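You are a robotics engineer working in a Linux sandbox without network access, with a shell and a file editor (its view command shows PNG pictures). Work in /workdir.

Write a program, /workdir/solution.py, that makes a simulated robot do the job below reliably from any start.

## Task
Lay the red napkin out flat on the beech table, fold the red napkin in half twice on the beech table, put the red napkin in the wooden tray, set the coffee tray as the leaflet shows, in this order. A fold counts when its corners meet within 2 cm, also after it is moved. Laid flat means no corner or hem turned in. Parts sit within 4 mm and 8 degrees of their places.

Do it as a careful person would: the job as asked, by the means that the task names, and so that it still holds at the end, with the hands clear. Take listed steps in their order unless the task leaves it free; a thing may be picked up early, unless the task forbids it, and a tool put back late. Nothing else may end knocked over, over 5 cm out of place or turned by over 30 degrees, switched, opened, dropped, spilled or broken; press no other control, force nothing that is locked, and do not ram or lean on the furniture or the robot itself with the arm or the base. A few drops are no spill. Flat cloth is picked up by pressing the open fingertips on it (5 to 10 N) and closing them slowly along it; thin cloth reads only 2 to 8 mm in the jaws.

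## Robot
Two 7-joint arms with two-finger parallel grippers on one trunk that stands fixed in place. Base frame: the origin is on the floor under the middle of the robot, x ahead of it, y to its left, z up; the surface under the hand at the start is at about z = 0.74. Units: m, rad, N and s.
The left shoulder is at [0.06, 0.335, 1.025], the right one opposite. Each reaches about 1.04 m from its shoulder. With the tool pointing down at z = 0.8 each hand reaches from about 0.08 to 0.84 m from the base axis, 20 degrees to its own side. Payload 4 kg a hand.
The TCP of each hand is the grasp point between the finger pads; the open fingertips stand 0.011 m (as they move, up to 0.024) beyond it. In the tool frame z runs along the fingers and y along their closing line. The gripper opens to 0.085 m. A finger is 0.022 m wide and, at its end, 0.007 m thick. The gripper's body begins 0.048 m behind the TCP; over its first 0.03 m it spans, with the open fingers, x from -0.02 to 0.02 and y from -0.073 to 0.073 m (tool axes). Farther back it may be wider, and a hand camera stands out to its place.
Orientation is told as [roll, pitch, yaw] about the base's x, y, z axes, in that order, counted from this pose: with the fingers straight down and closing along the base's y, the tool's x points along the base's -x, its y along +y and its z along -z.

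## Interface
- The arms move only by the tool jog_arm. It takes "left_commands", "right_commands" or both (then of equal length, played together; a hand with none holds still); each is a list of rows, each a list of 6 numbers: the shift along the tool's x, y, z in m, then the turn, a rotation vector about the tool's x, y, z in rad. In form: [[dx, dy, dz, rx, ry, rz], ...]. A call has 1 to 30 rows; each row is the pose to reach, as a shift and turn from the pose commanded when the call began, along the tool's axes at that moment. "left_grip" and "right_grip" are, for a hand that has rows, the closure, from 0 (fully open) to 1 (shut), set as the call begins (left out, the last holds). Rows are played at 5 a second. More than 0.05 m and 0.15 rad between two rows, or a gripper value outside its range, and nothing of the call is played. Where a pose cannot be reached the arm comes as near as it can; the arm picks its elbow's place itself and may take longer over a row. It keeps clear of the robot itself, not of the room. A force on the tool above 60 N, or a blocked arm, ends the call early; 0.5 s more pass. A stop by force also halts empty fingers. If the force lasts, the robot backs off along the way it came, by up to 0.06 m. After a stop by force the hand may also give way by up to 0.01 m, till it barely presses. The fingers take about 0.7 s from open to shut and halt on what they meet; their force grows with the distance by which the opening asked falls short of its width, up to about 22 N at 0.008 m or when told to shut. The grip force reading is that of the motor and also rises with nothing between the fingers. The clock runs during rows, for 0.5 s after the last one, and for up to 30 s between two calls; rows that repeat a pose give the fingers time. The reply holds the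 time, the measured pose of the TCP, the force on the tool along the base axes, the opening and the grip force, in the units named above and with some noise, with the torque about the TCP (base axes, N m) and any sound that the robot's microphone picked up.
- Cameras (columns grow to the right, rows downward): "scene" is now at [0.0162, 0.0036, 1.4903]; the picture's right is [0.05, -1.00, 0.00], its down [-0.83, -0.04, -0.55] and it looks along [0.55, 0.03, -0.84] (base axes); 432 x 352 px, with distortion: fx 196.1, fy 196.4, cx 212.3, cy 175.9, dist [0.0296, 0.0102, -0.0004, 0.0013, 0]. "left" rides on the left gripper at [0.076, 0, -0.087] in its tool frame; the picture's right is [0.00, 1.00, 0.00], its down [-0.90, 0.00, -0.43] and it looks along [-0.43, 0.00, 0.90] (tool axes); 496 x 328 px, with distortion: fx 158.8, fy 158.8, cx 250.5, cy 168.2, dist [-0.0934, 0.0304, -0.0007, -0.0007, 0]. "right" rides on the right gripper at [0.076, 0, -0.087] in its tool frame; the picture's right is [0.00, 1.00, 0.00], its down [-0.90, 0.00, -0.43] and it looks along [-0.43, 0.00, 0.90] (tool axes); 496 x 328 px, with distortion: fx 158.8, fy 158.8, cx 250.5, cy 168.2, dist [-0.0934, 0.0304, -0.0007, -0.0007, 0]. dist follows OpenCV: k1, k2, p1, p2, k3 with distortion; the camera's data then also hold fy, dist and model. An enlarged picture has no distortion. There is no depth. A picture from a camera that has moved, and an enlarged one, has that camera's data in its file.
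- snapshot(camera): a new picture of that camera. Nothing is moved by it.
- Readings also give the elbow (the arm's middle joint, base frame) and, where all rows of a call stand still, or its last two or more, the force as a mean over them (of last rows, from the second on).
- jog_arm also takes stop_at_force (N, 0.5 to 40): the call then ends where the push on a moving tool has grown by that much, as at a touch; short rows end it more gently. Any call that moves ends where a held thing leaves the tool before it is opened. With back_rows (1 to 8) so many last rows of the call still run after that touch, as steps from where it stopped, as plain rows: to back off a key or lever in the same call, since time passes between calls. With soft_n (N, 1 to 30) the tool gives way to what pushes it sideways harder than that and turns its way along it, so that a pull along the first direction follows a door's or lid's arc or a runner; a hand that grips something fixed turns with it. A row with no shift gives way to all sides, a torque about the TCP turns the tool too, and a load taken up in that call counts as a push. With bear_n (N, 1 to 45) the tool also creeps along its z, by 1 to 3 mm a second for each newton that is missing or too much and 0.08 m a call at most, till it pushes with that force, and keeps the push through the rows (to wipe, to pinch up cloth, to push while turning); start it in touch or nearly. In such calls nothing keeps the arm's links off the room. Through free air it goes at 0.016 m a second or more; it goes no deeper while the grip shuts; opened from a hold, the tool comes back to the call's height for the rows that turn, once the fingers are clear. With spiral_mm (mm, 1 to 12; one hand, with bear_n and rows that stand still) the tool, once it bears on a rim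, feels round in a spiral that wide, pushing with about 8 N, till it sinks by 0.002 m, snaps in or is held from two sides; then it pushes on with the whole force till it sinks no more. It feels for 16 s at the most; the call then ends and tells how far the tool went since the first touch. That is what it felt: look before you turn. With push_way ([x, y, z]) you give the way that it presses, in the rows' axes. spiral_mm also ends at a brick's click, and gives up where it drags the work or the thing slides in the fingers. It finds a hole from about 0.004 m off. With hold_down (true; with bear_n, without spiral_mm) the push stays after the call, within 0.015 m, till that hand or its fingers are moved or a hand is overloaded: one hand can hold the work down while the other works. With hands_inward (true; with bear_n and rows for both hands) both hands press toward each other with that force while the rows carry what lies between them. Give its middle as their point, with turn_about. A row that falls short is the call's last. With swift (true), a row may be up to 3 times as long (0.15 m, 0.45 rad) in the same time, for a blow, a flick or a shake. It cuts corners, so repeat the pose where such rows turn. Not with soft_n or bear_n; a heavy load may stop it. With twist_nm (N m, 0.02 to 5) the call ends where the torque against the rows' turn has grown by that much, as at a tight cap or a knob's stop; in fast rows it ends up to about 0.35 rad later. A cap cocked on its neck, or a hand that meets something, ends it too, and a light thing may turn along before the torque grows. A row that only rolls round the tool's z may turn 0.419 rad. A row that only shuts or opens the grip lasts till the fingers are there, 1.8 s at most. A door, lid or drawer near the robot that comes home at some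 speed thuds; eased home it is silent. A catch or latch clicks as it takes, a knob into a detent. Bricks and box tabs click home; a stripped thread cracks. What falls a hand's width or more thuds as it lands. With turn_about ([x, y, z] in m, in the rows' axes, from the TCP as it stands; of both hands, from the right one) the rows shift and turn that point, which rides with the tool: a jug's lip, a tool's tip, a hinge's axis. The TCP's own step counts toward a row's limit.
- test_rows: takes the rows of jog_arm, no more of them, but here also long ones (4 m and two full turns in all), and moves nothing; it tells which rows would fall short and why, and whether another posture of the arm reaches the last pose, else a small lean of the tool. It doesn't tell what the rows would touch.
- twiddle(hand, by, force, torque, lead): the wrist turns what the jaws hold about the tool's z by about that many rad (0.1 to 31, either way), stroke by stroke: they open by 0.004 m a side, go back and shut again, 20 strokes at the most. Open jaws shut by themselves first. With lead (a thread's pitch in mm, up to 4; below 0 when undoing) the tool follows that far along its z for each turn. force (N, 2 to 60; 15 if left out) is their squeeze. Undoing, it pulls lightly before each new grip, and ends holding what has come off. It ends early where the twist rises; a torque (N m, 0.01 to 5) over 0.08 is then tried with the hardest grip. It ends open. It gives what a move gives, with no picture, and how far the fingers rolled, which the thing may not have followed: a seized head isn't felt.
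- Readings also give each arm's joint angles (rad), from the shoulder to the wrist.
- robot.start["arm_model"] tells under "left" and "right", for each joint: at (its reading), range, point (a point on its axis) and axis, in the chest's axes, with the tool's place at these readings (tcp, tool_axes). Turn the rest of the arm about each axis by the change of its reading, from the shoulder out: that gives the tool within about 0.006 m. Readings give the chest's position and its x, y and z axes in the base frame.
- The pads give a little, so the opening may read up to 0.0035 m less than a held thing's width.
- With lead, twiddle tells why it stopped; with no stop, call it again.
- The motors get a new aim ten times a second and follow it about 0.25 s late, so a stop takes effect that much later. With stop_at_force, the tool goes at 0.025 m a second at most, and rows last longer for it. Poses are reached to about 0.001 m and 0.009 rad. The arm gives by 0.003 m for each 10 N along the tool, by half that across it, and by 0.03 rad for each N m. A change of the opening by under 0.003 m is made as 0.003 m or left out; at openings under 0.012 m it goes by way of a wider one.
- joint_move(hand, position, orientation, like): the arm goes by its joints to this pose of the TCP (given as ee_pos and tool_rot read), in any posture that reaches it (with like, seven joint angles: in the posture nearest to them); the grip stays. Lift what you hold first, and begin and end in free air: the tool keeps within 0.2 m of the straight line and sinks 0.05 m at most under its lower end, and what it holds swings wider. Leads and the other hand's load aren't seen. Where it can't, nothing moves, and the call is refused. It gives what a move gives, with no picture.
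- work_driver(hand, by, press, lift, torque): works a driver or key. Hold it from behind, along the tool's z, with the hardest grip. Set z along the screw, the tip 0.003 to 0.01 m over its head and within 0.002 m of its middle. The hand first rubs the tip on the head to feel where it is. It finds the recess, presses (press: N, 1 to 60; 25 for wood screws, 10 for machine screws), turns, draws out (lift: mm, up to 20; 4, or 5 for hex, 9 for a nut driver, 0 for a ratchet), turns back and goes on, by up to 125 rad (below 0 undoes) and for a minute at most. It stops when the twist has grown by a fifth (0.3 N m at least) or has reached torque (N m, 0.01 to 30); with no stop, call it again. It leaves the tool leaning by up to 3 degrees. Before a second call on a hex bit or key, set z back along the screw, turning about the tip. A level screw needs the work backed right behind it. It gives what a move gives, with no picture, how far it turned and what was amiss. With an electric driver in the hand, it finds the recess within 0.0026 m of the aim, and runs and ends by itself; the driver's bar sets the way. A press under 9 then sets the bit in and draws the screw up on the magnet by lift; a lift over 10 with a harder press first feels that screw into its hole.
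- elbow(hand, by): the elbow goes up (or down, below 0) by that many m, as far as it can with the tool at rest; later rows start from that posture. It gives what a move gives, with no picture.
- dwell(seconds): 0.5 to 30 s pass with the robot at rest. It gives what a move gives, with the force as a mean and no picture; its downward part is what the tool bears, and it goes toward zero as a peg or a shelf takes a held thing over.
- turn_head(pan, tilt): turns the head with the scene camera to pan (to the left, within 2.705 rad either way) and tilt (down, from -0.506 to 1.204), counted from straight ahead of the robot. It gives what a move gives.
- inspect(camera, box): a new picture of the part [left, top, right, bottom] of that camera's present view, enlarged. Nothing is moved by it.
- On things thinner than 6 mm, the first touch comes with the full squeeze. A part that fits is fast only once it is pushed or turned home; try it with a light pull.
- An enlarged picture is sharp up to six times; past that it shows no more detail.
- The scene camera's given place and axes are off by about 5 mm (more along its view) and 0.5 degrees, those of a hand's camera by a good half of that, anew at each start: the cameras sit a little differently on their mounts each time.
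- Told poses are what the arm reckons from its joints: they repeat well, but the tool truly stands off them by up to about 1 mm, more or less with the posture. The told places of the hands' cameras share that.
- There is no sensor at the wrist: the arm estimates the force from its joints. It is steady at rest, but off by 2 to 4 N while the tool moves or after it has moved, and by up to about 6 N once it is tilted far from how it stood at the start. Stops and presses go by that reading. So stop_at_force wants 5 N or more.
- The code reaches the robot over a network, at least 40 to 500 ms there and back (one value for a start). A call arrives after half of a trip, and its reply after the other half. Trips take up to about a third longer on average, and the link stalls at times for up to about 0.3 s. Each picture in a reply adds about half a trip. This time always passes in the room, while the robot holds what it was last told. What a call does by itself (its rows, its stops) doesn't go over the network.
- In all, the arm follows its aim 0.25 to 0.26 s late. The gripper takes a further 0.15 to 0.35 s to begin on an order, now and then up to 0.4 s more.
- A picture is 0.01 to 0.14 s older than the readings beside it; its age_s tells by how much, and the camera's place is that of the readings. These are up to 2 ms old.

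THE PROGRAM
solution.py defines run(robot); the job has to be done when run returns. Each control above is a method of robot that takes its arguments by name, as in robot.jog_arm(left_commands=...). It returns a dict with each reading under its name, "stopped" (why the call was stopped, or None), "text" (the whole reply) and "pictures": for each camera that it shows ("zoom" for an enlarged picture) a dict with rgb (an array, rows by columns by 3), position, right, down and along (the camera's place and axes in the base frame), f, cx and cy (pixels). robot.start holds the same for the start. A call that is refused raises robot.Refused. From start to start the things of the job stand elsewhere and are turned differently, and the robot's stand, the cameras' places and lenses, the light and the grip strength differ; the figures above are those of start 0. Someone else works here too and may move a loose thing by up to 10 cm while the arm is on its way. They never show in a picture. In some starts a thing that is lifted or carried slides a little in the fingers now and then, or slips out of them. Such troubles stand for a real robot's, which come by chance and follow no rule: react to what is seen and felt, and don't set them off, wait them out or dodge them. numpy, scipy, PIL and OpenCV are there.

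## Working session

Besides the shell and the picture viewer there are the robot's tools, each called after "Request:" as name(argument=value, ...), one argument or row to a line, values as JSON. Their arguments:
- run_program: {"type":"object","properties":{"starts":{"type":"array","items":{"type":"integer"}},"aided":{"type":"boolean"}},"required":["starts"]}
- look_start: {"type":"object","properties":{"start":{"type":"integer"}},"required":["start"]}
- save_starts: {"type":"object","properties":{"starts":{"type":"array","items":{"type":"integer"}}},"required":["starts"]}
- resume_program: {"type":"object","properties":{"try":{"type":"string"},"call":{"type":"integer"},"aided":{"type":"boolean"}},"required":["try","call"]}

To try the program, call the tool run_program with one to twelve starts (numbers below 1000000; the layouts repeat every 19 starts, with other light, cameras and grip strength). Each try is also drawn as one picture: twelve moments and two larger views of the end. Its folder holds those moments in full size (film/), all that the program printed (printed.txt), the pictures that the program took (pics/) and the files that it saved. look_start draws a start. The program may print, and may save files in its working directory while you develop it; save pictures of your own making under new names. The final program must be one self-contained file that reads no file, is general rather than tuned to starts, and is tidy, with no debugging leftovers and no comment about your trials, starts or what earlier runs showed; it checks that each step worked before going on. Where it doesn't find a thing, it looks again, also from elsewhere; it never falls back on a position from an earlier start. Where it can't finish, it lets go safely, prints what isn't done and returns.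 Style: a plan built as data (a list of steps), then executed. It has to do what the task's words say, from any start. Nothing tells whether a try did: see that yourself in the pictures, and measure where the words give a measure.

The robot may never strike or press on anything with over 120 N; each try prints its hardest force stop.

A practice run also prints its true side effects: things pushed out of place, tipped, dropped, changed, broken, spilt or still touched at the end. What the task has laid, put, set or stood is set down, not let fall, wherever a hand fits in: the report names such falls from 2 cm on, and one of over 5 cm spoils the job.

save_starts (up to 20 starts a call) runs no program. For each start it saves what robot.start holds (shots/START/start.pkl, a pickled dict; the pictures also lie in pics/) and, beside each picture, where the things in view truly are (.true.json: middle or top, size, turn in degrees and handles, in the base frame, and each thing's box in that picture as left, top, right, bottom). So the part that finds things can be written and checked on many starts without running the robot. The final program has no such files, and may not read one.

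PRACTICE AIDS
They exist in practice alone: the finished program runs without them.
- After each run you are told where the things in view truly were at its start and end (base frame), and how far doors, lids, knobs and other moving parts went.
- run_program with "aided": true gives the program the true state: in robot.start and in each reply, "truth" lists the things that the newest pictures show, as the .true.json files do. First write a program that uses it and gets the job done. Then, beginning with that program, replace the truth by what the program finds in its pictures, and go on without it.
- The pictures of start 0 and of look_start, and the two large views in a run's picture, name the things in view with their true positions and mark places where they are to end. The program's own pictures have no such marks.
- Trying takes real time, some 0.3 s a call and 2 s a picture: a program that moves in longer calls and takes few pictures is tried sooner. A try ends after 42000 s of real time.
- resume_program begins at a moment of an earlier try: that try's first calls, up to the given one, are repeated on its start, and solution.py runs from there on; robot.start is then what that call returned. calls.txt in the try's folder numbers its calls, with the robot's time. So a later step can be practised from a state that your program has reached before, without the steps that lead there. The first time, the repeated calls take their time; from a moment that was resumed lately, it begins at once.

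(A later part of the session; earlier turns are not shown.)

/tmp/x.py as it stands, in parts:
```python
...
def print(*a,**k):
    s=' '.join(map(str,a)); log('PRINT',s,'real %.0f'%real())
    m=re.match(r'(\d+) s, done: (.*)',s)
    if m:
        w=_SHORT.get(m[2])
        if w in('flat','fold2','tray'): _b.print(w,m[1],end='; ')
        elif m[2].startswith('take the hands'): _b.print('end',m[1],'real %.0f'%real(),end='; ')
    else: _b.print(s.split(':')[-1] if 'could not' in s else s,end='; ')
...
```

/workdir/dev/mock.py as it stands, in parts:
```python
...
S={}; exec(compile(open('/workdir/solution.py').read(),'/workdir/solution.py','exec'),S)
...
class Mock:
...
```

```bash
cd /workdir; cat src/42_flatten.py
```

```text
# ---------------------------------------------------------------- laying the napkin flat

HANG_Z = 1.075           # of the fingertips, with the napkin hanging clear of the table
TUCK = 0.010             # an outline that falls this far short of a corner has that corner turned in


class Hold(Pinch):
    """A pinch on the outline, with the way from there into the cloth, the hems it lies on and the corner it is."""

    def __init__(self, spot, ridge, opening, inward, worth, hems=(), corner=None):
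        super().__init__(spot, ridge, opening)
        self.inward, self.worth, self.hems, self.corner = direction(inward), worth, set(hems) - {-1}, corner

    def with_yaw(self, yaw):
        hold = copy.copy(self)
        hold.ridge = yaw
        return hold


def corner_holds(corner, wider, hems=()):
    return [Hold(corner.xy + RIDGE_INSET * along + (RIDGE_OFFSET + wider / 2) * across, heading(along), 0.04 + wider,
                 along + across, 2 * corner.score - 0.7, hems, corner) for along, across in (corner.legs, corner.legs[::-1])]


def holds_on(job, cloth):
    """The places at which the napkin can be taken. Each miss makes the jaws open wider."""
    room, outline, normal, count = job.room, cloth.outline, cloth.normal, len(cloth.outline)
    wider = 0.008 * min(job.misses, 2)
    hem_at = np.full(count, -1)
    for number, (first, size) in enumerate(cloth.hem_runs()):
        hem_at[(first + np.arange(size)) % count] = number if size > 30 else -1
    holds = [hold for corner in cloth.corners
             for hold in corner_holds(corner, wider, hem_at[[corner.index - 5, (corner.index + 5) % count]])]
    inward = np.roll(outline, 22, axis=0) + np.roll(outline, -22, axis=0) - 2 * outline
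    sharpness = np.sum(inward * normal, axis=1) / 0.044
    tips = (sharpness == ndimage.maximum_filter1d(sharpness, 25, mode="wrap")) & (sharpness > 0.4)
    inward = inward * (sharpness > 0)[:, None] + 0.01 * normal
    spots = outline + 0.025 * inward / length(inward)[:, None]
    weave = cloth.weave_at(spots)
    for i in np.flatnonzero((tips | (np.arange(count) % 14 == 0)) & ~cloth.cut):
        if any(length(corner.xy - outline[i]) < 0.04 for corner in cloth.corners):
            continue
        if hem_at[i] >= 0 and sharpness[i] < 0.2:
            holds.append(Hold(outline[i] + RIDGE_INSET * normal[i], heading(normal[i]), 0.05 + wider, normal[i], 0.45,
                              [hem_at[i]]))
        else:
            holds += [Hold(spots[i], weave[i] + quarter, 0.05 + wider, inward[i], 0.7 * sharpness[i] * tips[i])
                      for quarter in (0, np.pi / 2)]

    def free(hold):
        fingers = hold.spot + np.outer((1, -1), unit(hold.ridge + np.pi / 2)) * (hold.opening / 2 + 0.004)
        off_rim = np.abs(room.things["wooden tray"].outside_by(fingers) + 0.005).min() > 0.02
        return (room.on_table(fingers, 0.008).all() and room.clearance(fingers, but="wooden tray").min() > 0.02
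                and off_rim and cloth.view.at(cloth.mask, hold.spot) > 0.5)

    return [hold for hold in holds if free(hold)]


def neighbouring_corners(first, second):
    return bool(first.corner and second.corner and first.corner.parity != second.corner.parity
                and min(first.corner.score, second.corner.score) > 0.77 and length(first.spot - second.spot) < 0.30)


def promise(first, second, last_hem):
    """How well the napkin is likely to open when it hangs from these two holds."""
    line = first.spot - second.spot
    span, worth = length(line), first.worth + second.worth
    if span < 0.15:
        return -np.inf
    worth += sum(0.4 * abs(unit(hold.ridge) @ line) / span for hold in (first, second) if hold.corner)
    if last_hem is not None and max(abs(hold.spot[0] - last_hem) for hold in (first, second)) < 0.065:
        worth -= 3
    if neighbouring_corners(first, second):
        return worth + 3
    if first.hems & second.hems:
        return worth + 0.2 + 7 * span
    return worth - 8 * max(span - 0.24, 0) - 2 * bool(first.corner and second.corner)


class Spread:
    """One go at spreading the napkin: lift it, pull it taut between the hands, and draw it over the table.

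    The hands lay it forward (way 1) or backward (way -1), whichever leaves the held hem leading, unless it is
    to be turned over.
    """

    def __init__(self, job, holds, turn_over=False):
        self.job, self.y, self.turn_over = job, job.strip_middle(), turn_over
        room = job.room
        far = min(room.back(self.y + 0.17), room.back(self.y - 0.17))
        self.turn, self.way, self.span, self.widest, self.by_hem = 0.0, 1, 0.0, 0.0, False
        if len(holds) == 2:
            left, right = holds["left"], holds["right"]
            line = left.spot - right.spot
            self.turn = wrap(np.pi / 2 - heading(line))
            self.span = length(line) - sum(length(slack) for slack in slack_for(holds).values())
            self.widest = min(0.35, 2 * min(abs(side - self.y) for side in room.free_sides()) - 0.13)
            self.by_hem = neighbouring_corners(left, right) or bool(left.hems & right.hems)
            if self.by_hem and not turn_over and turned(left.inward + right.inward, self.turn)[0] > 0:
                self.way = -1
            if neighbouring_corners(left, right):
                self.widest = NAPKIN - sum(RIDGE_INSET if abs(unit(hold.ridge) @ direction(line)) > 0.707
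                                           else RIDGE_OFFSET + hold.opening / 2 for hold in (left, right))
        self.end = min(far - 0.085, room.front + 0.305) if self.way > 0 else room.front + 0.075
        self.start = room.front + 0.03 if self.way > 0 else min(self.end + 0.33, far - 0.015)
        choices = [self._wrist_choices(hand, hold) for hand, hold in holds.items()]
        self.cost, best = min(((self._cost(choice), choice) for choice in itertools.product(*choices)),
                              key=lambda option: option[0])
        self.holds = {hand: hold for hand, (_, hold, _) in zip(holds, best)}
        self.last_yaws = {hand: yaw for hand, (_, _, yaw) in zip(holds, best)}

    def _wrist_choices(self, hand, hold):
        """The best ways to turn a wrist: what each costs, the hold with its yaw, and the yaw at the end."""
        room, choices = self.job.room, []
        middle = middle_yaw(hand, hold.spot)
        nearest = middle + wrap(hold.ridge - middle, np.pi)
        for yaw in (nearest, nearest - np.sign(nearest - middle) * np.pi):
            first = awkwardness(room, hand, hold.with_yaw(yaw).tool(hand, 0.0))
            below = np.floor((yaw + self.turn) / (np.pi / 2))
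            for last_yaw in np.pi / 2 * (below + np.arange(*((0, 2) if self.span else (-1, 3)))):
                last = fingertips_at((self.end, self.y + SIDE[hand] * self.span / 2), TABLE_Z, last_yaw)
                twist = abs(last_yaw - yaw - self.turn) * (1.5 if self.by_hem else 0.25)
                trailing = self.way * turned(hold.inward, last_yaw - yaw)[0] * (-1 if self.turn_over else 1)
                cost = first + awkwardness(room, hand, within_reach(hand, last)) + twist + 0.8 * max(trailing, 0)
                choices.append((cost + 0.02 * abs(SIDE[hand] * yaw - 1.6), hold.with_yaw(yaw), last_yaw))
        return choices

    def _cost(self, choice):
        cost = sum(part[0] for part in choice)
        if len(choice) == 1:
            return cost
        holds = {hand: hold for hand, (_, hold, _) in zip(HANDS, choice)}
        slack = slack_for(holds)
        down = [shifted(hold.tool(hand, 0.0), xy=slack[hand]) for hand, hold in holds.items()]
        pairs = [down, [shifted(tool, xy=0.2 * (PARKED[hand][:2] - tool[:2])) for hand, tool in zip(HANDS, down)],
                 [pose((0, SIDE[hand] * self.span / 2), 1, yaw) for hand, (_, _, yaw) in zip(HANDS, choice)]]
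        return (cost + 100 * max(crowding(*pair) for pair in pairs) + 4 * max(abs(self.turn) - 1.65, 0)
                + 0.08 * abs(self.turn) + 0.3 * (self.way < 0))

    def _poses(self, hands, middle, z, span, part=1.0):
        """The hands about this middle, with this part of their turn done."""
        line = unit(np.pi / 2 - (1 - part) * self.turn)
        yaws = {hand: (1 - part) * self.holds[hand].ridge + part * self.last_yaws[hand] for hand in hands}
        return {hand: within_reach(hand, fingertips_at(middle + SIDE[hand] * line * span / 2, z, yaws[hand]))
                for hand in hands}

    def _tips(self, hands):
        rig = self.job.rig
        tips = np.array([(rig.aim[hand][:3] + SHUT_TIP * axes_of(rig.aim[hand])[:, 2])[:2] for hand in hands])
        return tips.mean(axis=0), length(tips[0] - tips[-1])

    def run(self, cloth):
        """Tells whether all the hands held the napkin to the end."""
        job, rig = self.job, self.job.rig
        if not take(job, cloth, self.holds, least=0.1):
            return False
        hands = list(self.holds)
        taken, span = self._tips(hands)
        above = np.array([self.start, self.y])
        follow(job, [self._poses(hands, taken + part * (above - taken), z, span, part)
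                     for part, z in ((0, 0.80), (0.25, 0.90), (0.5, 0.98), (0.75, 1.04), (1, HANG_Z))])
        if len(holding(job, hands)) == 2 and self.widest > span + 0.004:
            taut = not rig.move(self._poses(hands, above, HANG_Z, self.widest), stop_at_force=5)
            span = self._tips(hands)[1] - 0.01 * taut
        held = holding(job, hands)
        if len(held) == 1 < len(hands):
            job.park(set(hands) - set(held))
            span = 0.0
        if held:
            self._lay(held, span)
        return held == hands

    def _lay(self, hands, span):
        """Lay the napkin down behind the hands: drawn over the table's front edge, or lowered toward the robot."""
        front, start, end, way = self.job.room.front, self.start, self.end, self.way
        if way > 0:
            behind = max(front - 0.045, 0.175)
            path = [(behind, 1.035), (behind, 0.915), (front + 0.11, 0.80)]
        else:
            path = [(start + part * (end - start), z) for part, z in ((0, 1.035), (0.2, 0.985), (0.5, 0.90), (0.8, 0.815))]
        path += [(end + 0.008 * way, 0.772), (end, TABLE_Z + 0.004)]
        follow(self.job, [self._poses(hands, np.array([x, self.y]), z, span) for x, z in path], speed=0.18)
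        sweeps = {}
        for hand in hands:
            outward, across = np.array([way, SIDE[hand] * (span > 0)]), unit(self.last_yaws[hand] + np.pi / 2)
            sweeps[hand] = outward * (0.015, 0.004) + across * (across @ outward) * self.holds[hand].opening / 2
        let_go(self.job, {hand: self.holds[hand].opening + 0.004 for hand in hands}, sweeps)


def plan_spread(job, cloth, last_hem, one_handed):
    """The most promising way to lift the napkin that also suits the arms."""
    holds = holds_on(job, cloth)
    if not holds:
        raise StepFailed("no part of the napkin lies free")
    for hold in holds:
        hold.worth += job.chance.normal(0, 0.06 + 0.15 * job.misses)
    pairs = [(promise(*pair, last_hem), pair) for pair in itertools.combinations(holds, 2) if not one_handed]
    best, best_value = None, -1.0
    for value, pair in sorted(pairs, key=lambda option: -option[0])[:80]:
        for left, right in (pair, pair[::-1]):
            if value > best_value and left.spot[1] > right.spot[1] - 0.06:
                spread = Spread(job, {"left": left, "right": right})
                if value - spread.cost > best_value and spread.cost < 2:
                    best, best_value = spread, value - spread.cost
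    if best:
        return best
    singles = sorted(holds, key=lambda hold: -hold.worth - 4 * length(hold.spot - cloth.middle))[:6]
    spreads = [(hold, Spread(job, {hand: hold})) for hold in singles for hand in HANDS]
    return min(spreads, key=lambda option: option[1].cost + 0.1 * singles.index(option[0]))[1]


def plan_turning_over(job, cloth):
    """A lay that turns the napkin over, so that its most blunted corner comes to lie near, with the tuck on top."""
    frame = cloth.frame()
    legs = [[direction(frame[(k + step) % 4] - frame[k]) for step in (1, -1)] for k in range(4)]
    holds = [corner_holds(Corner(frame[k], legs[k], (k, 0), 1.0, 0), 0.0) for k in range(4)]
    spreads = [Spread(job, {"left": left, "right": right}, turn_over=True)
               for k in range(4) if np.argmax(cloth.blunted()) not in (k, (k + 1) % 4)
               for left, right in itertools.product(holds[k], holds[(k + 1) % 4]) if left.spot[1] > right.spot[1] - 0.06]
    return min(spreads, key=lambda spread: spread.cost)


def stroke_corners(job, cloth, pairs, stretch):
    """Run the shut fingertips out over these pairs of corners, which turns them back out, and then pull them apart."""
    rig = job.rig
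    for pair in pairs:
        for _ in range(2):
            frame = cloth.frame()
            corners = dict(zip(HANDS, frame[list(pair)]))
            outward = {hand: direction(corner - frame.mean(axis=0)) for hand, corner in corners.items()}
            ends = {hand: Pinch(corners[hand] - 0.014 * outward[hand], SIDE[hand] * np.pi / 2, 0.0) for hand in HANDS}
            if approach(job, cloth, ends, least=0.55, untouched=False):
                break
            job.misses += 1
            cloth = look_at_napkin(job)
            if not is_whole_square(cloth, 0.03):
                return
        else:
            return
        job.misses = 0
        first, last = ({hand: shifted(end.tool(hand, 0.004), xy=-back * outward[hand]) for hand, end in ends.items()}
                       for back in (0.041, 0.0))
        follow(job, [{hand: shifted(tool, 0.025) for hand, tool in first.items()}])
        follow(job, [first, last], speed=0.06)
        if stretch:
            pull = np.clip((NAPKIN * np.sqrt(2) - length(corners["left"] - corners["right"])) / 2, 0, 0.015) + 0.004
            rig.move({hand: [last[hand]] * 3 + [shifted(last[hand], xy=pull * outward[hand])] for hand in HANDS},
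                     speed=0.04, rest=1, bear_n=5)
        rig.move({hand: shifted(rig.aim[hand], 0.08) for hand in HANDS}, speed=0.15)


def is_whole_square(cloth, slack):
    """Whether the outline is the whole napkin, with no hem turned in."""
    return (cloth.area > (0.965 - 3 * slack) * NAPKIN ** 2 and cloth.sides().min() > 0.282 - slack
            and cloth.bulge() < 0.012 + slack / 2 and cloth.hem.mean() > 0.8 - 2 * slack)


def flatten(job):
    """Spread the napkin again and again, each time by the best places that show, and smooth it, till it lies flat."""
    areas, last_hem, smoothed, eased = [], None, 0, 0.0
    while job.patience() > 0:
        cloth = look_at_napkin(job)
        if smoothed and is_whole_square(cloth, eased) and cloth.blunted().max() < TUCK + eased / 2:
            return
        if smoothed < 2 and is_whole_square(cloth, 0.012 if smoothed else 0.03):
            stroke_corners(job, cloth, [(0, 2), (1, 3)], stretch=True)
            smoothed, eased = smoothed + 1, min(eased + 0.002, 0.008)
            continue
        if smoothed and is_whole_square(cloth, 0.02) and cloth.blunted().max() > TUCK:
            spread = plan_turning_over(job, cloth)
        else:
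            areas += [cloth.area] * (not job.misses)
            stuck = len(areas) > 3 and max(areas[-3:]) < 0.58 * NAPKIN ** 2
            spread = plan_spread(job, cloth, last_hem, one_handed=stuck or job.misses > 3)
        if len(spread.holds) == 1:
            areas.clear()
        if spread.run(cloth):
            last_hem = spread.end if spread.by_hem else None
            if spread.turn_over:
                stroke_corners(job, look_at_napkin(job), [(1, 2)], stretch=False)
        smoothed = 0
    raise StepFailed("the napkin would not lie flat")
```

```bash
mkdir -p /tmp/mk; cd /tmp/mk && time python3 /workdir/dev/mock.py 8 040_start27:4 040_start27:6 040_start27:9; echo; cut -c1-220 /tmp/mock/log.txt | grep -v '^ *jog' | tail -60
```

```text
 the napkin would not lie flat; end 1529 real 45; Not done: lay the napkin out flat; fold the napkin in half; fold the napkin in half again; put the napkin in the wooden tray; find the rings on the coffee tray; stand the saucer on its ring; stand the cup on the saucer, handle to the right; stand the tumbler on its ring; stand the sweet dish on its ring; put the lid on the dish; stand the bottle on its ring, label to the front; take the hands clear; 
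#903 jog_ 13 {} t 1460.2  L [.236,.126,1.099] [0,0,1.57] F[0,0,.0] gap 0.0015 q[.4,.5,-.3,1.4,.2,1.3,2.4] R [.236,-.126,1.1] [0,0,-1.57] F[0,0,.0] gap 0.0015 q[-.3,.6,-.8,1.4,.4,1.4,1.9]
#904 jog_ 1 {'stop_at_force': 5} t 1461.1  L [.236,.131,1.099] [0,0,1.57] F[0,0,.0] gap 0.0015 q[.4,.5,-.3,1.4,.2,1.3,2.4] R [.236,-.131,1.1] [0,0,-1.57] F[0,0,.0] gap 0.0015 q[-.3,.6,-.8,1.4,.4,1.4,1.9]
#905 jog_ 20 {} t 1465.8  L [.511,.132,.769] [0,0,1.57] F[0,0,.0] gap 0.0015 q[.4,.5,-.3,1.4,.2,1.3,2.4] R [.511,-.132,.768] [0,0,-1.57] F[0,0,.0] gap 0.0015 q[-.3,.6,-.8,1.4,.4,1.4,1.9]
#906 jog_ 2 {'bear_n': 4} t 1466.9  L [.511,.132,.769] [0,0,1.57] F[0,0,.0] gap 0.0015 q[.4,.5,-.3,1.4,.2,1.3,2.4] R [.511,-.132,.768] [0,0,-1.57] F[0,0,.0] gap 0.0015 q[-.3,.6,-.8,1.4,.4,1.4,1.9]
#907 jog_ 7 {'bear_n': 4,'left_grip': 0.48,'right_grip': 0.48} t 1469.0  L [.546,.136,.769] [0,0,1.57] F[0,0,.0] gap 0.044 q[.4,.5,-.3,1.4,.2,1.3,2.4] R [.546,-.135,.768] [0,0,-1.57] F[0,0,.0] gap 0.044 q[-.3,.6,-.8,1.4,
#908 jog_ 2 {} t 1470.1  L [.546,.136,.828] [0,0,1.57] F[0,0,.0] gap 0.044 q[.4,.5,-.3,1.4,.2,1.3,2.4] R [.546,-.135,.828] [0,0,-1.57] F[0,0,.0] gap 0.044 q[-.3,.6,-.8,1.4,.4,1.4,1.9]
#909 jog_ 7 {'swift': True} t 1472.2  L [.42,.4,1.03] [0,0,1.57] F[0,0,.0] gap 0.044 q[.4,.5,-.3,1.4,.2,1.3,2.4] R [.42,-.42,1.03] [0,0,-1.57] F[0,0,.0] gap 0.044 q[-.3,.6,-.8,1.4,.4,1.4,1.9]
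#910 inspect scene
LOOK 69 call 910 t 1472.2 area 0.493 hem 0.90 sides [.146,.297,.146,.287] bulge 0.006 blunt [1,6,2,0] corners [([.454,.171],.78,0),([.313,.178],.91,0),([.455,-.113],.86,1)]
PLAN n 2 by_hem True way 1 turn 0.01 span 0.252 widest 0.263 cost 0.38 cpu 0.1 
TAKE {'left': ('corner',[.431,.158],97,.04),'right': ('corner',[.428,-.099],-84,.04)}
#911 jog_ 7 {'swift': True,'left_grip': 0.53,'right_grip': 0.53} t 1474.3  L [.431,.158,.867] [0,0,1.7] F[0,0,.0] gap 0.04 q[.4,.5,-.3,1.4,.2,1.3,2.4] R [.428,-.099,.867] [0,0,-1.47] F[0,0,.0] gap 0.04 q[-.3,.6,-.8,1.4,.
#912 snapshot left
  like 1.00
#913 snapshot right
  like 1.00
NEAR True {'left': [0,.0],'right': [0,-1.0]}
#914 jog_ 4 {} t 1475.8  L [.431,.158,.768] [0,0,1.7] F[0,0,.0] gap 0.04 q[.4,.5,-.3,1.4,.2,1.3,2.4] R [.428,-.1,.768] [0,0,-1.47] F[0,0,.0] gap 0.04 q[-.3,.6,-.8,1.4,.4,1.4,1.9]
#915 jog_ 4 {'bear_n': 7} t 1477.3  L [.431,.155,.768] [0,0,1.7] F[0,0,.0] gap 0.04 q[.4,.5,-.3,1.4,.2,1.3,2.4] R [.428,-.098,.768] [0,0,-1.47] F[0,0,.0] gap 0.04 q[-.3,.6,-.8,1.4,.4,1.4,1.9]
#916 jog_ 4 {'bear_n': 7,'left_grip': 1.0,'right_grip': 1.0} t 1478.8  L [.431,.155,.768] [0,0,1.7] F[0,0,.0] gap 0.0015 q[.4,.5,-.3,1.4,.2,1.3,2.4] R [.428,-.098,.768] [0,0,-1.47] F[0,0,.0] gap 0.0015 q[-.3,.6,-.8,1.4,.
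#917 jog_ 12 {} t 1481.9  L [.236,.127,1.099] [0,0,1.57] F[0,0,.0] gap 0.0015 q[.4,.5,-.3,1.4,.2,1.3,2.4] R [.236,-.127,1.1] [0,0,-1.57] F[0,0,.0] gap 0.0015 q[-.3,.6,-.8,1.4,.4,1.4,1.9]
#918 jog_ 1 {'stop_at_force': 5} t 1482.8  L [.236,.131,1.099] [0,0,1.57] F[0,0,.0] gap 0.0015 q[.4,.5,-.3,1.4,.2,1.3,2.4] R [.236,-.131,1.1] [0,0,-1.57] F[0,0,.0] gap 0.0015 q[-.3,.6,-.8,1.4,.4,1.4,1.9]
#919 jog_ 20 {} t 1487.5  L [.511,.132,.768] [0,0,1.57] F[0,0,.0] gap 0.0015 q[.4,.5,-.3,1.4,.2,1.3,2.4] R [.511,-.132,.768] [0,0,-1.57] F[0,0,.0] gap 0.0015 q[-.3,.6,-.8,1.4,.4,1.4,1.9]
#920 jog_ 2 {'bear_n': 4} t 1488.6  L [.511,.132,.768] [0,0,1.57] F[0,0,.0] gap 0.0015 q[.4,.5,-.3,1.4,.2,1.3,2.4] R [.511,-.132,.768] [0,0,-1.57] F[0,0,.0] gap 0.0015 q[-.3,.6,-.8,1.4,.4,1.4,1.9]
#921 jog_ 7 {'bear_n': 4,'left_grip': 0.48,'right_grip': 0.48} t 1490.7  L [.546,.136,.768] [0,0,1.57] F[0,0,.0] gap 0.044 q[.4,.5,-.3,1.4,.2,1.3,2.4] R [.546,-.136,.768] [0,0,-1.57] F[0,0,.0] gap 0.044 q[-.3,.6,-.8,1.4,
#922 jog_ 2 {} t 1491.8  L [.546,.136,.828] [0,0,1.57] F[0,0,.0] gap 0.044 q[.4,.5,-.3,1.4,.2,1.3,2.4] R [.546,-.136,.828] [0,0,-1.57] F[0,0,.0] gap 0.044 q[-.3,.6,-.8,1.4,.4,1.4,1.9]
#923 jog_ 7 {'swift': True} t 1493.9  L [.42,.4,1.03] [0,0,1.57] F[0,0,.0] gap 0.044 q[.4,.5,-.3,1.4,.2,1.3,2.4] R [.42,-.42,1.03] [0,0,-1.57] F[0,0,.0] gap 0.044 q[-.3,.6,-.8,1.4,.4,1.4,1.9]
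#924 inspect scene
LOOK 70 call 924 t 1493.9 area 0.247 hem 0.12 sides [.152,.143,.143,.144] bulge 0.004 blunt [1,5,-1,1] corners []
PLAN n 1 by_hem False way 1 turn 0.00 span 0.000 widest 0.000 cost 0.01 cpu 0.2 
TAKE {'left': ('fold',[.435,-.024],93,.05)}
#925 jog_ 8 {'swift': True,'left_grip': 0.41} t 1496.2  L [.435,-.024,.866] [0,0,1.62] F[0,0,.0] gap 0.05 q[.4,.5,-.3,1.4,.2,1.3,2.4]
#926 snapshot left
  like 1.00
NEAR True {'left': [0,1.0]}
#927 jog_ 4 {} t 1497.7  L [.435,-.023,.766] [0,0,1.62] F[0,0,.0] gap 0.05 q[.4,.5,-.3,1.4,.2,1.3,2.4]
#928 jog_ 4 {'bear_n': 7} t 1499.2  L [.435,-.023,.766] [0,0,1.62] F[0,0,.0] gap 0.05 q[.4,.5,-.3,1.4,.2,1.3,2.4]
#929 jog_ 4 {'bear_n': 7,'left_grip': 1.0} t 1500.7  L [.435,-.023,.766] [0,0,1.62] F[0,0,.0] gap 0.0015 q[.4,.5,-.3,1.4,.2,1.3,2.4]
#930 jog_ 12 {} t 1503.8  L [.236,0,1.099] [0,0,1.57] F[0,0,.0] gap 0.0015 q[.4,.5,-.3,1.4,.2,1.3,2.4]
#931 jog_ 20 {} t 1508.5  L [.511,0,.768] [0,0,1.57] F[0,0,.0] gap 0.0015 q[.4,.5,-.3,1.4,.2,1.3,2.4]
#932 jog_ 2 {'bear_n': 4} t 1509.6  L [.511,0,.768] [0,0,1.57] F[0,0,.0] gap 0.0015 q[.4,.5,-.3,1.4,.2,1.3,2.4]
#933 jog_ 7 {'bear_n': 4,'left_grip': 0.36} t 1511.7  L [.551,0,.768] [0,0,1.57] F[0,0,.0] gap 0.05400000000000001 q[.4,.5,-.3,1.4,.2,1.3,2.4]
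#934 jog_ 2 {} t 1512.8  L [.551,0,.828] [0,0,1.57] F[0,0,.0] gap 0.05400000000000001 q[.4,.5,-.3,1.4,.2,1.3,2.4]
PRINT 1513 s,could not lay the napkin out flat: the napkin would not lie flat real 44
#935 jog_ 7 {'swift': True} t 1514.9  L [.42,.4,1.03] [0,0,1.57] F[0,0,.0] gap 0.05400000000000001 q[.4,.5,-.3,1.4,.2,1.3,2.4]
#936 jog_ 6 {'swift': True,'left_grip': 0.47} t 1516.8  L [.432,.495,1.03] [0,0,-3.04] F[0,0,.0] gap 0.04499999999999999 q[.4,.5,-.3,1.4,.2,1.3,2.4]
#937 snapshot left
#938 jog_ 6 {} t 1518.7  L [.432,.495,.81] [0,0,-3.04] F[0,0,.0] gap 0.04499999999999999 q[.4,.5,-.3,1.4,.2,1.3,2.4]
#939 jog_ 6 {'stop_at_force': 8} t 1520.6  L [.432,.495,.78] [0,0,-3.04] F[0,0,.0] gap 0.04499999999999999 q[.4,.5,-.3,1.4,.2,1.3,2.4]
#940 jog_ 1 {'left_grip': 1.0} t 1521.5  L [.432,.495,.78] [0,0,-3.04] F[0,0,.0] gap 0.006 q[.4,.5,-.3,1.4,.2,1.3,2.4]
#941 jog_ 6 {} t 1523.4  L [.432,.369,.78] [0,0,-3.04] F[0,0,.0] gap 0.006 q[.4,.5,-.3,1.4,.2,1.3,2.4]
#942 jog_ 1 {'left_grip': 0.53} t 1524.3  L [.432,.369,.78] [0,0,-3.04] F[0,0,.0] gap 0.04 q[.4,.5,-.3,1.4,.2,1.3,2.4]
#943 jog_ 2 {} t 1525.4  L [.432,.369,.86] [0,0,-3.04] F[0,0,.0] gap 0.04 q[.4,.5,-.3,1.4,.2,1.3,2.4]
#944 jog_ 6 {'swift': True} t 1527.3  L [.444,.313,1.06] [0,0,1.57] F[0,0,.0] gap 0.04 q[.4,.5,-.3,1.4,.2,1.3,2.4]
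#945 snapshot left
PRINT 1527 s,done: slide the wooden tray back to its place real 45
#946 jog_ 4 {'swift': True} t 1528.8  L [.42,.4,1.03] [0,0,1.57] F[0,0,.0] gap 0.04 q[.4,.5,-.3,1.4,.2,1.3,2.4]
PRINT 1529 s,done: take the hands clear real 45
PRINT Not done: lay the napkin out flat; fold the napkin in half; fold the napkin in half again; put the napkin in the wooden tray; find the rings on the coffee tray; stand the saucer on its ring; stand the cup on the sa
END 1798750445.8999953
real	0m45.962s
user	0m44.875s
sys	0m1.305s
```

```bash
cd /workdir; cat > dev/mock2.py <<'EOF'
import sys; sys.argv=['x']
exec(open('/workdir/dev/mock.py').read().split("if __name__")[0])
Z=sorted(glob.glob('/workdir/runs/040_start27/pics/*_zoom.png'))
m=Mock(8,[Z[4]]); job=S['Job'](S['Spy'](m))
def step(f,naps,*a):
    m.naps=[Z[k] for k in naps]; m.k=0
    try: S[f](job,*a); print(f,'ok',round(m.t))
    except S['StepFailed'] as e: print(f,'failed',e,round(m.t))
step('survey',[4]); step('make_room',[4]); step('flatten',[5]); step('fold_once',[5,6,6,6])
m.k=0
old=S['lay_hem']
def lh(job,h,w): old(job,h,w); m.naps=[Z[9]]
S['lay_hem']=lh
step('fold_again',[6]); step('put_away',[9])
EOF
cd /tmp/mk; python3 /workdir/dev/mock2.py; cut -c1-200 /tmp/mock/log.txt | tail -70 | cut -c1-170
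```

```text
survey ok 3
make_room ok 15
flatten failed the napkin would not lie flat 1520
fold_once ok 1542
(est 15) fold_again ok 1581
put_away failed the napkin does not lie folded in the wooden tray 1606
#892 jog_ 4 {} t 1525.7  L [.376,.16,.767] [0,0,1.59] F[0,0,.0] gap 0.042 q[.4,.5,-.3,1.4,.2,1.3,2.4] R [.381,-.1,.767] [0,0,-1.55] F[0,0,.0] gap 0.042 q[-.3,.6,-.8,1.4,.
#893 jog_ 4 {'bear_n': 7} t 1527.2  L [.376,.16,.767] [0,0,1.59] F[0,0,.0] gap 0.042 q[.4,.5,-.3,1.4,.2,1.3,2.4] R [.381,-.1,.767] [0,0,-1.55] F[0,0,.0] gap 0.042 q[-.3,.
#894 jog_ 4 {'bear_n': 7,'left_grip': 1.0,'right_grip': 1.0} t 1528.7  L [.376,.16,.767] [0,0,1.59] F[0,0,.0] gap 0.0015 q[.4,.5,-.3,1.4,.2,1.3,2.4] R [.381,-.1,.767] [0,
#895 jog_ 30 {} t 1535.4  L [.445,.16,.772] [.55,0,1.57] F[0,0,.0] gap 0.0015 q[.4,.5,-.3,1.4,.2,1.3,2.4] R [.445,-.1,.772] [-.55,0,-1.57] F[0,0,.0] gap 0.0015 q[-.3,.6,-
#896 jog_ 1 {} t 1536.3  L [.445,.16,.772] [.55,0,1.57] F[0,0,.0] gap 0.0015 q[.4,.5,-.3,1.4,.2,1.3,2.4] R [.445,-.1,.772] [-.55,0,-1.57] F[0,0,.0] gap 0.0015 q[-.3,.6,-.
#897 jog_ 2 {'left_grip': 0.76,'right_grip': 0.76} t 1537.4  L [.445,.16,.772] [.55,0,1.57] F[0,0,.0] gap 0.020000000000000007 q[.4,.5,-.3,1.4,.2,1.3,2.4] R [.445,-.1,.77
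#898 jog_ 6 {} t 1539.3  L [.49,.16,.842] [.55,0,1.57] F[0,0,.0] gap 0.020000000000000007 q[.4,.5,-.3,1.4,.2,1.3,2.4] R [.49,-.1,.842] [-.55,0,-1.57] F[0,0,.0] gap 0.0200
#899 jog_ 8 {'swift': True} t 1541.6  L [.42,.4,1.03] [0,0,1.57] F[0,0,.0] gap 0.020000000000000007 q[.4,.5,-.3,1.4,.2,1.3,2.4] R [.42,-.42,1.03] [0,0,-1.57] F[0,0,.0] ga
#900 inspect scene
LOOK 64 call 900 t 1541.6 area 0.493 hem 0.91 sides [.147,.297,.144,.287] bulge 0.006 blunt [2,6,2,-1] corners [([.455,.171],.8,0),([.314,.178],.92,0),([.455,-.114],.87,1
#901 inspect scene
LOOK 65 call 901 t 1541.6 area 0.493 hem 0.91 sides [.147,.297,.144,.287] bulge 0.006 blunt [2,6,2,-1] corners [([.455,.171],.8,0),([.314,.178],.92,0),([.455,-.114],.87,1
TAKE {'right': ('fold',[.375,.16],-181,.054)}
#902 jog_ 11 {'swift': True,'right_grip': 0.36} t 1544.5  R [.375,.161,.865] [.05,0,3.13] F[0,0,.0] gap 0.054 q[-.3,.6,-.8,1.4,.4,1.4,1.9]
#903 snapshot right
  like 1.00
NEAR True {'right': [-1.0,.0]}
#904 jog_ 5 {} t 1546.2  R [.374,.161,.765] [.05,0,3.13] F[0,0,.0] gap 0.054 q[-.3,.6,-.8,1.4,.4,1.4,1.9]
#905 jog_ 5 {'bear_n': 8} t 1547.9  R [.374,.161,.765] [.05,0,3.13] F[0,0,.0] gap 0.054 q[-.3,.6,-.8,1.4,.4,1.4,1.9]
#906 jog_ 3 {'bear_n': 8,'right_grip': 0.58} t 1549.2  R [.374,.152,.765] [.05,0,3.13] F[0,0,.0] gap 0.036 q[-.3,.6,-.8,1.4,.4,1.4,1.9]
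#907 jog_ 3 {'bear_n': 8,'right_grip': 0.79} t 1550.5  R [.374,.143,.765] [.05,0,3.13] F[0,0,.0] gap 0.017999999999999995 q[-.3,.6,-.8,1.4,.4,1.4,1.9]
#908 jog_ 5 {'bear_n': 8,'right_grip': 1.0} t 1552.2  R [.374,.134,.765] [.05,0,3.13] F[0,0,.0] gap 0.0015 q[-.3,.6,-.8,1.4,.4,1.4,1.9]
#909 jog_ 17 {} t 1556.3  R [.367,-.092,.775] [-.82,0,3.13] F[0,0,.0] gap 0.0015 q[-.3,.6,-.8,1.4,.4,1.4,1.9]
#910 jog_ 5 {'swift': True,'left_grip': 0.0} t 1558.0  L [.378,.05,1.03] [0,0,1.56] F[0,0,.0] gap 0.085 q[.4,.5,-.3,1.4,.2,1.3,2.4]
#911 inspect left
SHORT 12.9
#912 jog_ 3 {} t 1559.3  R [.367,-.107,.775] [-.82,0,3.13] F[0,0,.0] gap 0.0015 q[-.3,.6,-.8,1.4,.4,1.4,1.9]
#913 inspect left
SHORT 12.9
#914 jog_ 3 {} t 1560.6  R [.367,-.122,.775] [-.82,0,3.13] F[0,0,.0] gap 0.0015 q[-.3,.6,-.8,1.4,.4,1.4,1.9]
HEM [.376,-.115] [.376,-.115]
#915 jog_ 8 {'swift': True,'left_grip': 1.0} t 1562.9  L [.372,.003,.821] [.65,0,3.13] F[0,0,.0] gap 0.0015 q[.4,.5,-.3,1.4,.2,1.3,2.4]
#916 jog_ 3 {} t 1564.2  L [.372,.003,.778] [.65,0,3.13] F[0,0,.0] gap 0.0015 q[.4,.5,-.3,1.4,.2,1.3,2.4]
#917 jog_ 4 {} t 1565.7  L [.372,.003,.766] [.65,0,3.13] F[0,0,.0] gap 0.0015 q[.4,.5,-.3,1.4,.2,1.3,2.4]
#918 jog_ 3 {'right_grip': 0.71} t 1567.0  R [.367,-.114,.784] [-.82,0,3.13] F[0,0,.0] gap 0.02500000000000001 q[-.3,.6,-.8,1.4,.4,1.4,1.9]
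#919 jog_ 3 {'right_grip': 0.41} t 1568.3  R [.367,-.105,.793] [-.82,0,3.13] F[0,0,.0] gap 0.05 q[-.3,.6,-.8,1.4,.4,1.4,1.9]
#920 jog_ 7 {} t 1570.4  R [.366,-.155,.853] [-.82,0,3.13] F[0,0,.0] gap 0.05 q[-.3,.6,-.8,1.4,.4,1.4,1.9]
#921 jog_ 5 {} t 1572.1  L [.374,.103,.846] [.65,0,3.13] F[0,0,.0] gap 0.0015 q[.4,.5,-.3,1.4,.2,1.3,2.4]
#922 jog_ 4 {'swift': True,'right_grip': 1.0} t 1573.6  R [.372,-.05,.828] [0,0,3.13] F[0,0,.0] gap 0.0015 q[-.3,.6,-.8,1.4,.4,1.4,1.9]
#923 jog_ 10 {} t 1576.3  R [.371,-.099,.774] [0,0,3.13] F[0,0,.0] gap 0.0015 q[-.3,.6,-.8,1.4,.4,1.4,1.9]
#924 jog_ 4 {'bear_n': 8} t 1577.8  R [.371,-.099,.774] [0,0,3.13] F[0,0,.0] gap 0.0015 q[-.3,.6,-.8,1.4,.4,1.4,1.9]
#925 jog_ 2 {} t 1578.9  R [.371,-.099,.834] [0,0,3.13] F[0,0,.0] gap 0.0015 q[-.3,.6,-.8,1.4,.4,1.4,1.9]
#926 jog_ 9 {'swift': True} t 1581.4  L [.42,.4,1.03] [0,0,1.57] F[0,0,.0] gap 0.0015 q[.4,.5,-.3,1.4,.2,1.3,2.4] R [.42,-.42,1.03] [0,0,-1.57] F[0,0,.0] gap 0.0015 q[-.3
#927 inspect scene
LOOK 66 call 927 t 1581.4 area 0.247 hem 0.12 sides [.152,.143,.143,.144] bulge 0.004 blunt [1,5,-1,1] corners []
SHORT [2.4,11.3]
SPREAD 15.3 even [.84,.89,.82,.8]
#928 jog_ 2 {'swift': True} t 1582.5  L [.444,.439,1.06] [0,0,1.57] F[0,0,.0] gap 0.0015 q[.4,.5,-.3,1.4,.2,1.3,2.4]
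#929 snapshot left
#930 jog_ 4 {'swift': True} t 1584.0  L [.42,.4,1.03] [0,0,1.57] F[0,0,.0] gap 0.0015 q[.4,.5,-.3,1.4,.2,1.3,2.4]
#931 inspect scene
LOOK 67 call 931 t 1584.0 area 0.247 hem 0.12 sides [.152,.143,.143,.144] bulge 0.004 blunt [1,5,-1,1] corners []
TAKE {'left': ('fold',[.436,.083],134,.064)}
#932 jog_ 7 {'swift': True,'left_grip': 0.25} t 1586.1  L [.437,.084,.863] [.05,0,2.35] F[0,0,.0] gap 0.064 q[.4,.5,-.3,1.4,.2,1.3,2.4]
#933 snapshot left
  like 1.00
NEAR True {'left': [0,-.0]}
#934 jog_ 5 {} t 1587.8  L [.437,.084,.763] [.05,0,2.35] F[0,0,.0] gap 0.064 q[.4,.5,-.3,1.4,.2,1.3,2.4]
#935 jog_ 5 {'bear_n': 8} t 1589.5  L [.437,.084,.763] [.05,0,2.35] F[0,0,.0] gap 0.064 q[.4,.5,-.3,1.4,.2,1.3,2.4]
#936 jog_ 3 {'bear_n': 8,'left_grip': 0.5} t 1590.8  L [.429,.076,.763] [.05,0,2.35] F[0,0,.0] gap 0.04266666666666667 q[.4,.5,-.3,1.4,.2,1.3,2.4]
#937 jog_ 3 {'bear_n': 8,'left_grip': 0.75} t 1592.1  L [.422,.069,.763] [.05,0,2.35] F[0,0,.0] gap 0.021333333333333336 q[.4,.5,-.3,1.4,.2,1.3,2.4]
#938 jog_ 5 {'bear_n': 8,'left_grip': 1.0} t 1593.8  L [.414,.061,.763] [.05,0,2.35] F[0,0,.0] gap 0.0015 q[.4,.5,-.3,1.4,.2,1.3,2.4]
#939 jog_ 25 {} t 1599.5  L [.461,.433,.78] [0,0,2.84] F[0,0,.0] gap 0.0015 q[.4,.5,-.3,1.4,.2,1.3,2.4]
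#940 jog_ 2 {'left_grip': 0.78} t 1600.6  L [.464,.442,.78] [0,0,2.84] F[0,0,.0] gap 0.018666666666666668 q[.4,.5,-.3,1.4,.2,1.3,2.4]
#941 jog_ 2 {'left_grip': 0.56} t 1601.7  L [.466,.451,.78] [0,0,2.84] F[0,0,.0] gap 0.037333333333333336 q[.4,.5,-.3,1.4,.2,1.3,2.4]
#942 jog_ 2 {'left_grip': 0.34} t 1602.8  L [.469,.46,.78] [0,0,2.84] F[0,0,.0] gap 0.056 q[.4,.5,-.3,1.4,.2,1.3,2.4]
#943 jog_ 3 {} t 1604.1  L [.469,.46,.84] [0,0,2.84] F[0,0,.0] gap 0.056 q[.4,.5,-.3,1.4,.2,1.3,2.4]
#944 jog_ 5 {'swift': True} t 1605.8  L [.444,.439,1.06] [0,0,1.57] F[0,0,.0] gap 0.056 q[.4,.5,-.3,1.4,.2,1.3,2.4]
#945 snapshot left
#946 inspect left
```

```bash
cd /workdir; grep -E '^(LOOK|NEAR|PLAN|  like)' /tmp/mock/log.txt | head -24 | cut -c1-200; grep -E '^(LOOK|PRINT)' runs/040_start27/log.txt | cut -c1-200
```

```text
LOOK 01 call 20 t 16.7 area 0.943 hem 0.67 sides [.277,.296,.288,.284] bulge 0.012 blunt [3,3,8,-2] corners [([.514,.18],.96,1),([.253,-.119],.74,1),([.534,-.113],.9,0)]
PLAN n 2 by_hem True way 1 turn -.06 span 0.251 widest 0.263 cost 0.36 cpu 0.1 
  like 1.00
  like 1.00
NEAR True {'left': [-5.0,-1.0],'right': [-5.0,-2.0]}
LOOK 02 call 34 t 38.6 area 0.944 hem 0.67 sides [.277,.296,.288,.285] bulge 0.013 blunt [3,3,8,-1] corners [([.512,.179],.95,1),([.25,-.12],.74,1),([.532,-.114],.89,0)]
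PLAN n 2 by_hem True way 1 turn -1.54 span 0.208 widest 0.350 cost 0.40 cpu 0.1 
  like 1.00
  like 1.00
NEAR True {'left': [-2.0,.0],'right': [-2.0,-1.0]}
LOOK 03 call 48 t 63.5 area 0.943 hem 0.67 sides [.277,.296,.288,.284] bulge 0.012 blunt [3,3,8,-2] corners [([.511,.179],.95,1),([.249,-.12],.74,1),([.531,-.114],.9,0)]
PLAN n 2 by_hem True way 1 turn -1.54 span 0.207 widest 0.350 cost 0.44 cpu 0.1 
  like 1.00
  like 1.00
NEAR True {'left': [-1.0,.0],'right': [-1.0,-1.0]}
LOOK 04 call 62 t 88.4 area 0.943 hem 0.69 sides [.277,.296,.288,.284] bulge 0.012 blunt [3,3,8,-2] corners [([.511,.178],.95,1),([.249,-.121],.74,1),([.53,-.114],.9,0)]
PLAN n 2 by_hem True way 1 turn -1.53 span 0.209 widest 0.350 cost 0.36 cpu 0.1 
  like 1.00
  like 1.00
NEAR True {'left': [-1.0,.0],'right': [0,.0]}
LOOK 05 call 76 t 112.7 area 0.943 hem 0.69 sides [.277,.296,.288,.284] bulge 0.012 blunt [3,3,8,-2] corners [([.51,.178],.95,1),([.249,-.121],.74,1),([.53,-.114],.9,0)]
PLAN n 2 by_hem True way 1 turn -1.53 span 0.195 widest 0.350 cost 0.36 cpu 0.1 
  like 1.00
  like 1.00
PRINT 8 s,done: find the things on the table real 49
PRINT 27 s,done: make room for the napkin real 150
LOOK 01 call 19 t 29.3 area 0.182 hem 0.03 sides [.213,.067,.189,.101] bulge 0.015 blunt [19,3,0,7] corners []
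LOOK 02 call 33 t 66.2 area 0.560 hem 0.60 sides [.141,.196,.308,.273] bulge 0.022 blunt [14,8,12,11] corners [([.268,-.015],.89,0),([.549,-.085],.77,0)]
LOOK 03 call 47 t 99.0 area 0.605 hem 0.61 sides [.13,.299,.259,.283] bulge 0.013 blunt [-9,10,8,-3] corners [([.445,.238],.93,0),([.284,.004],.85,1)]
LOOK 04 call 61 t 133.0 area 0.950 hem 0.90 sides [.292,.287,.287,.284] bulge 0.012 blunt [5,2,5,0] corners [([.495,.156],.95,1),([.21,.146],.94,0),([.233,-.139],.75,1),([.514,-.136],.9,0)]
LOOK 05 call 72 t 152.2 area 0.960 hem 0.89 sides [.285,.296,.292,.283] bulge 0.013 blunt [3,1,11,-2] corners [([.472,.127],.96,1),([.188,.12],.94,0),([.21,-.171],.74,1),([.491,-.165],.9,0)]
PRINT 152 s,done: lay the napkin out flat real 2230
LOOK 06 call 73 t 152.2 area 0.960 hem 0.89 sides [.285,.296,.292,.283] bulge 0.013 blunt [3,1,11,-2] corners [([.472,.127],.96,1),([.21,-.171],.73,1),([.491,-.165],.9,0)]
LOOK 07 call 85 t 182.9 area 0.495 hem 0.91 sides [.148,.297,.145,.287] bulge 0.006 blunt [1,6,2,-1] corners [([.423,.184],.82,0),([.281,.19],.89,0),([.423,-.101],.89,1)]
PRINT 183 s,done: fold the napkin in half real 2671
LOOK 08 call 86 t 182.9 area 0.495 hem 0.93 sides [.148,.297,.144,.286] bulge 0.006 blunt [2,6,2,-1] corners [([.424,.183],.82,0),([.281,.19],.89,0),([.424,-.101],.89,1)]
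LOOK 09 call 105 t 228.7 area 0.249 hem 0.07 sides [.153,.143,.143,.145] bulge 0.004 blunt [1,4,-1,1] corners []
PRINT 229 s,done: fold the napkin in half again real 3164
LOOK 10 call 109 t 233.7 area 0.250 hem 0.08 sides [.152,.143,.145,.145] bulge 0.003 blunt [0,4,-1,2] corners []
PRINT 263 s,done: put the napkin in the wooden tray real 3570
PRINT 283 s,done: slide the wooden tray back to its place real 3676
PRINT bottle fallen 90 real 4033
PRINT bottle fallen 90 real 4117
PRINT bottle fallen 90 real 4224
PRINT cup stands 10 real 4454
```

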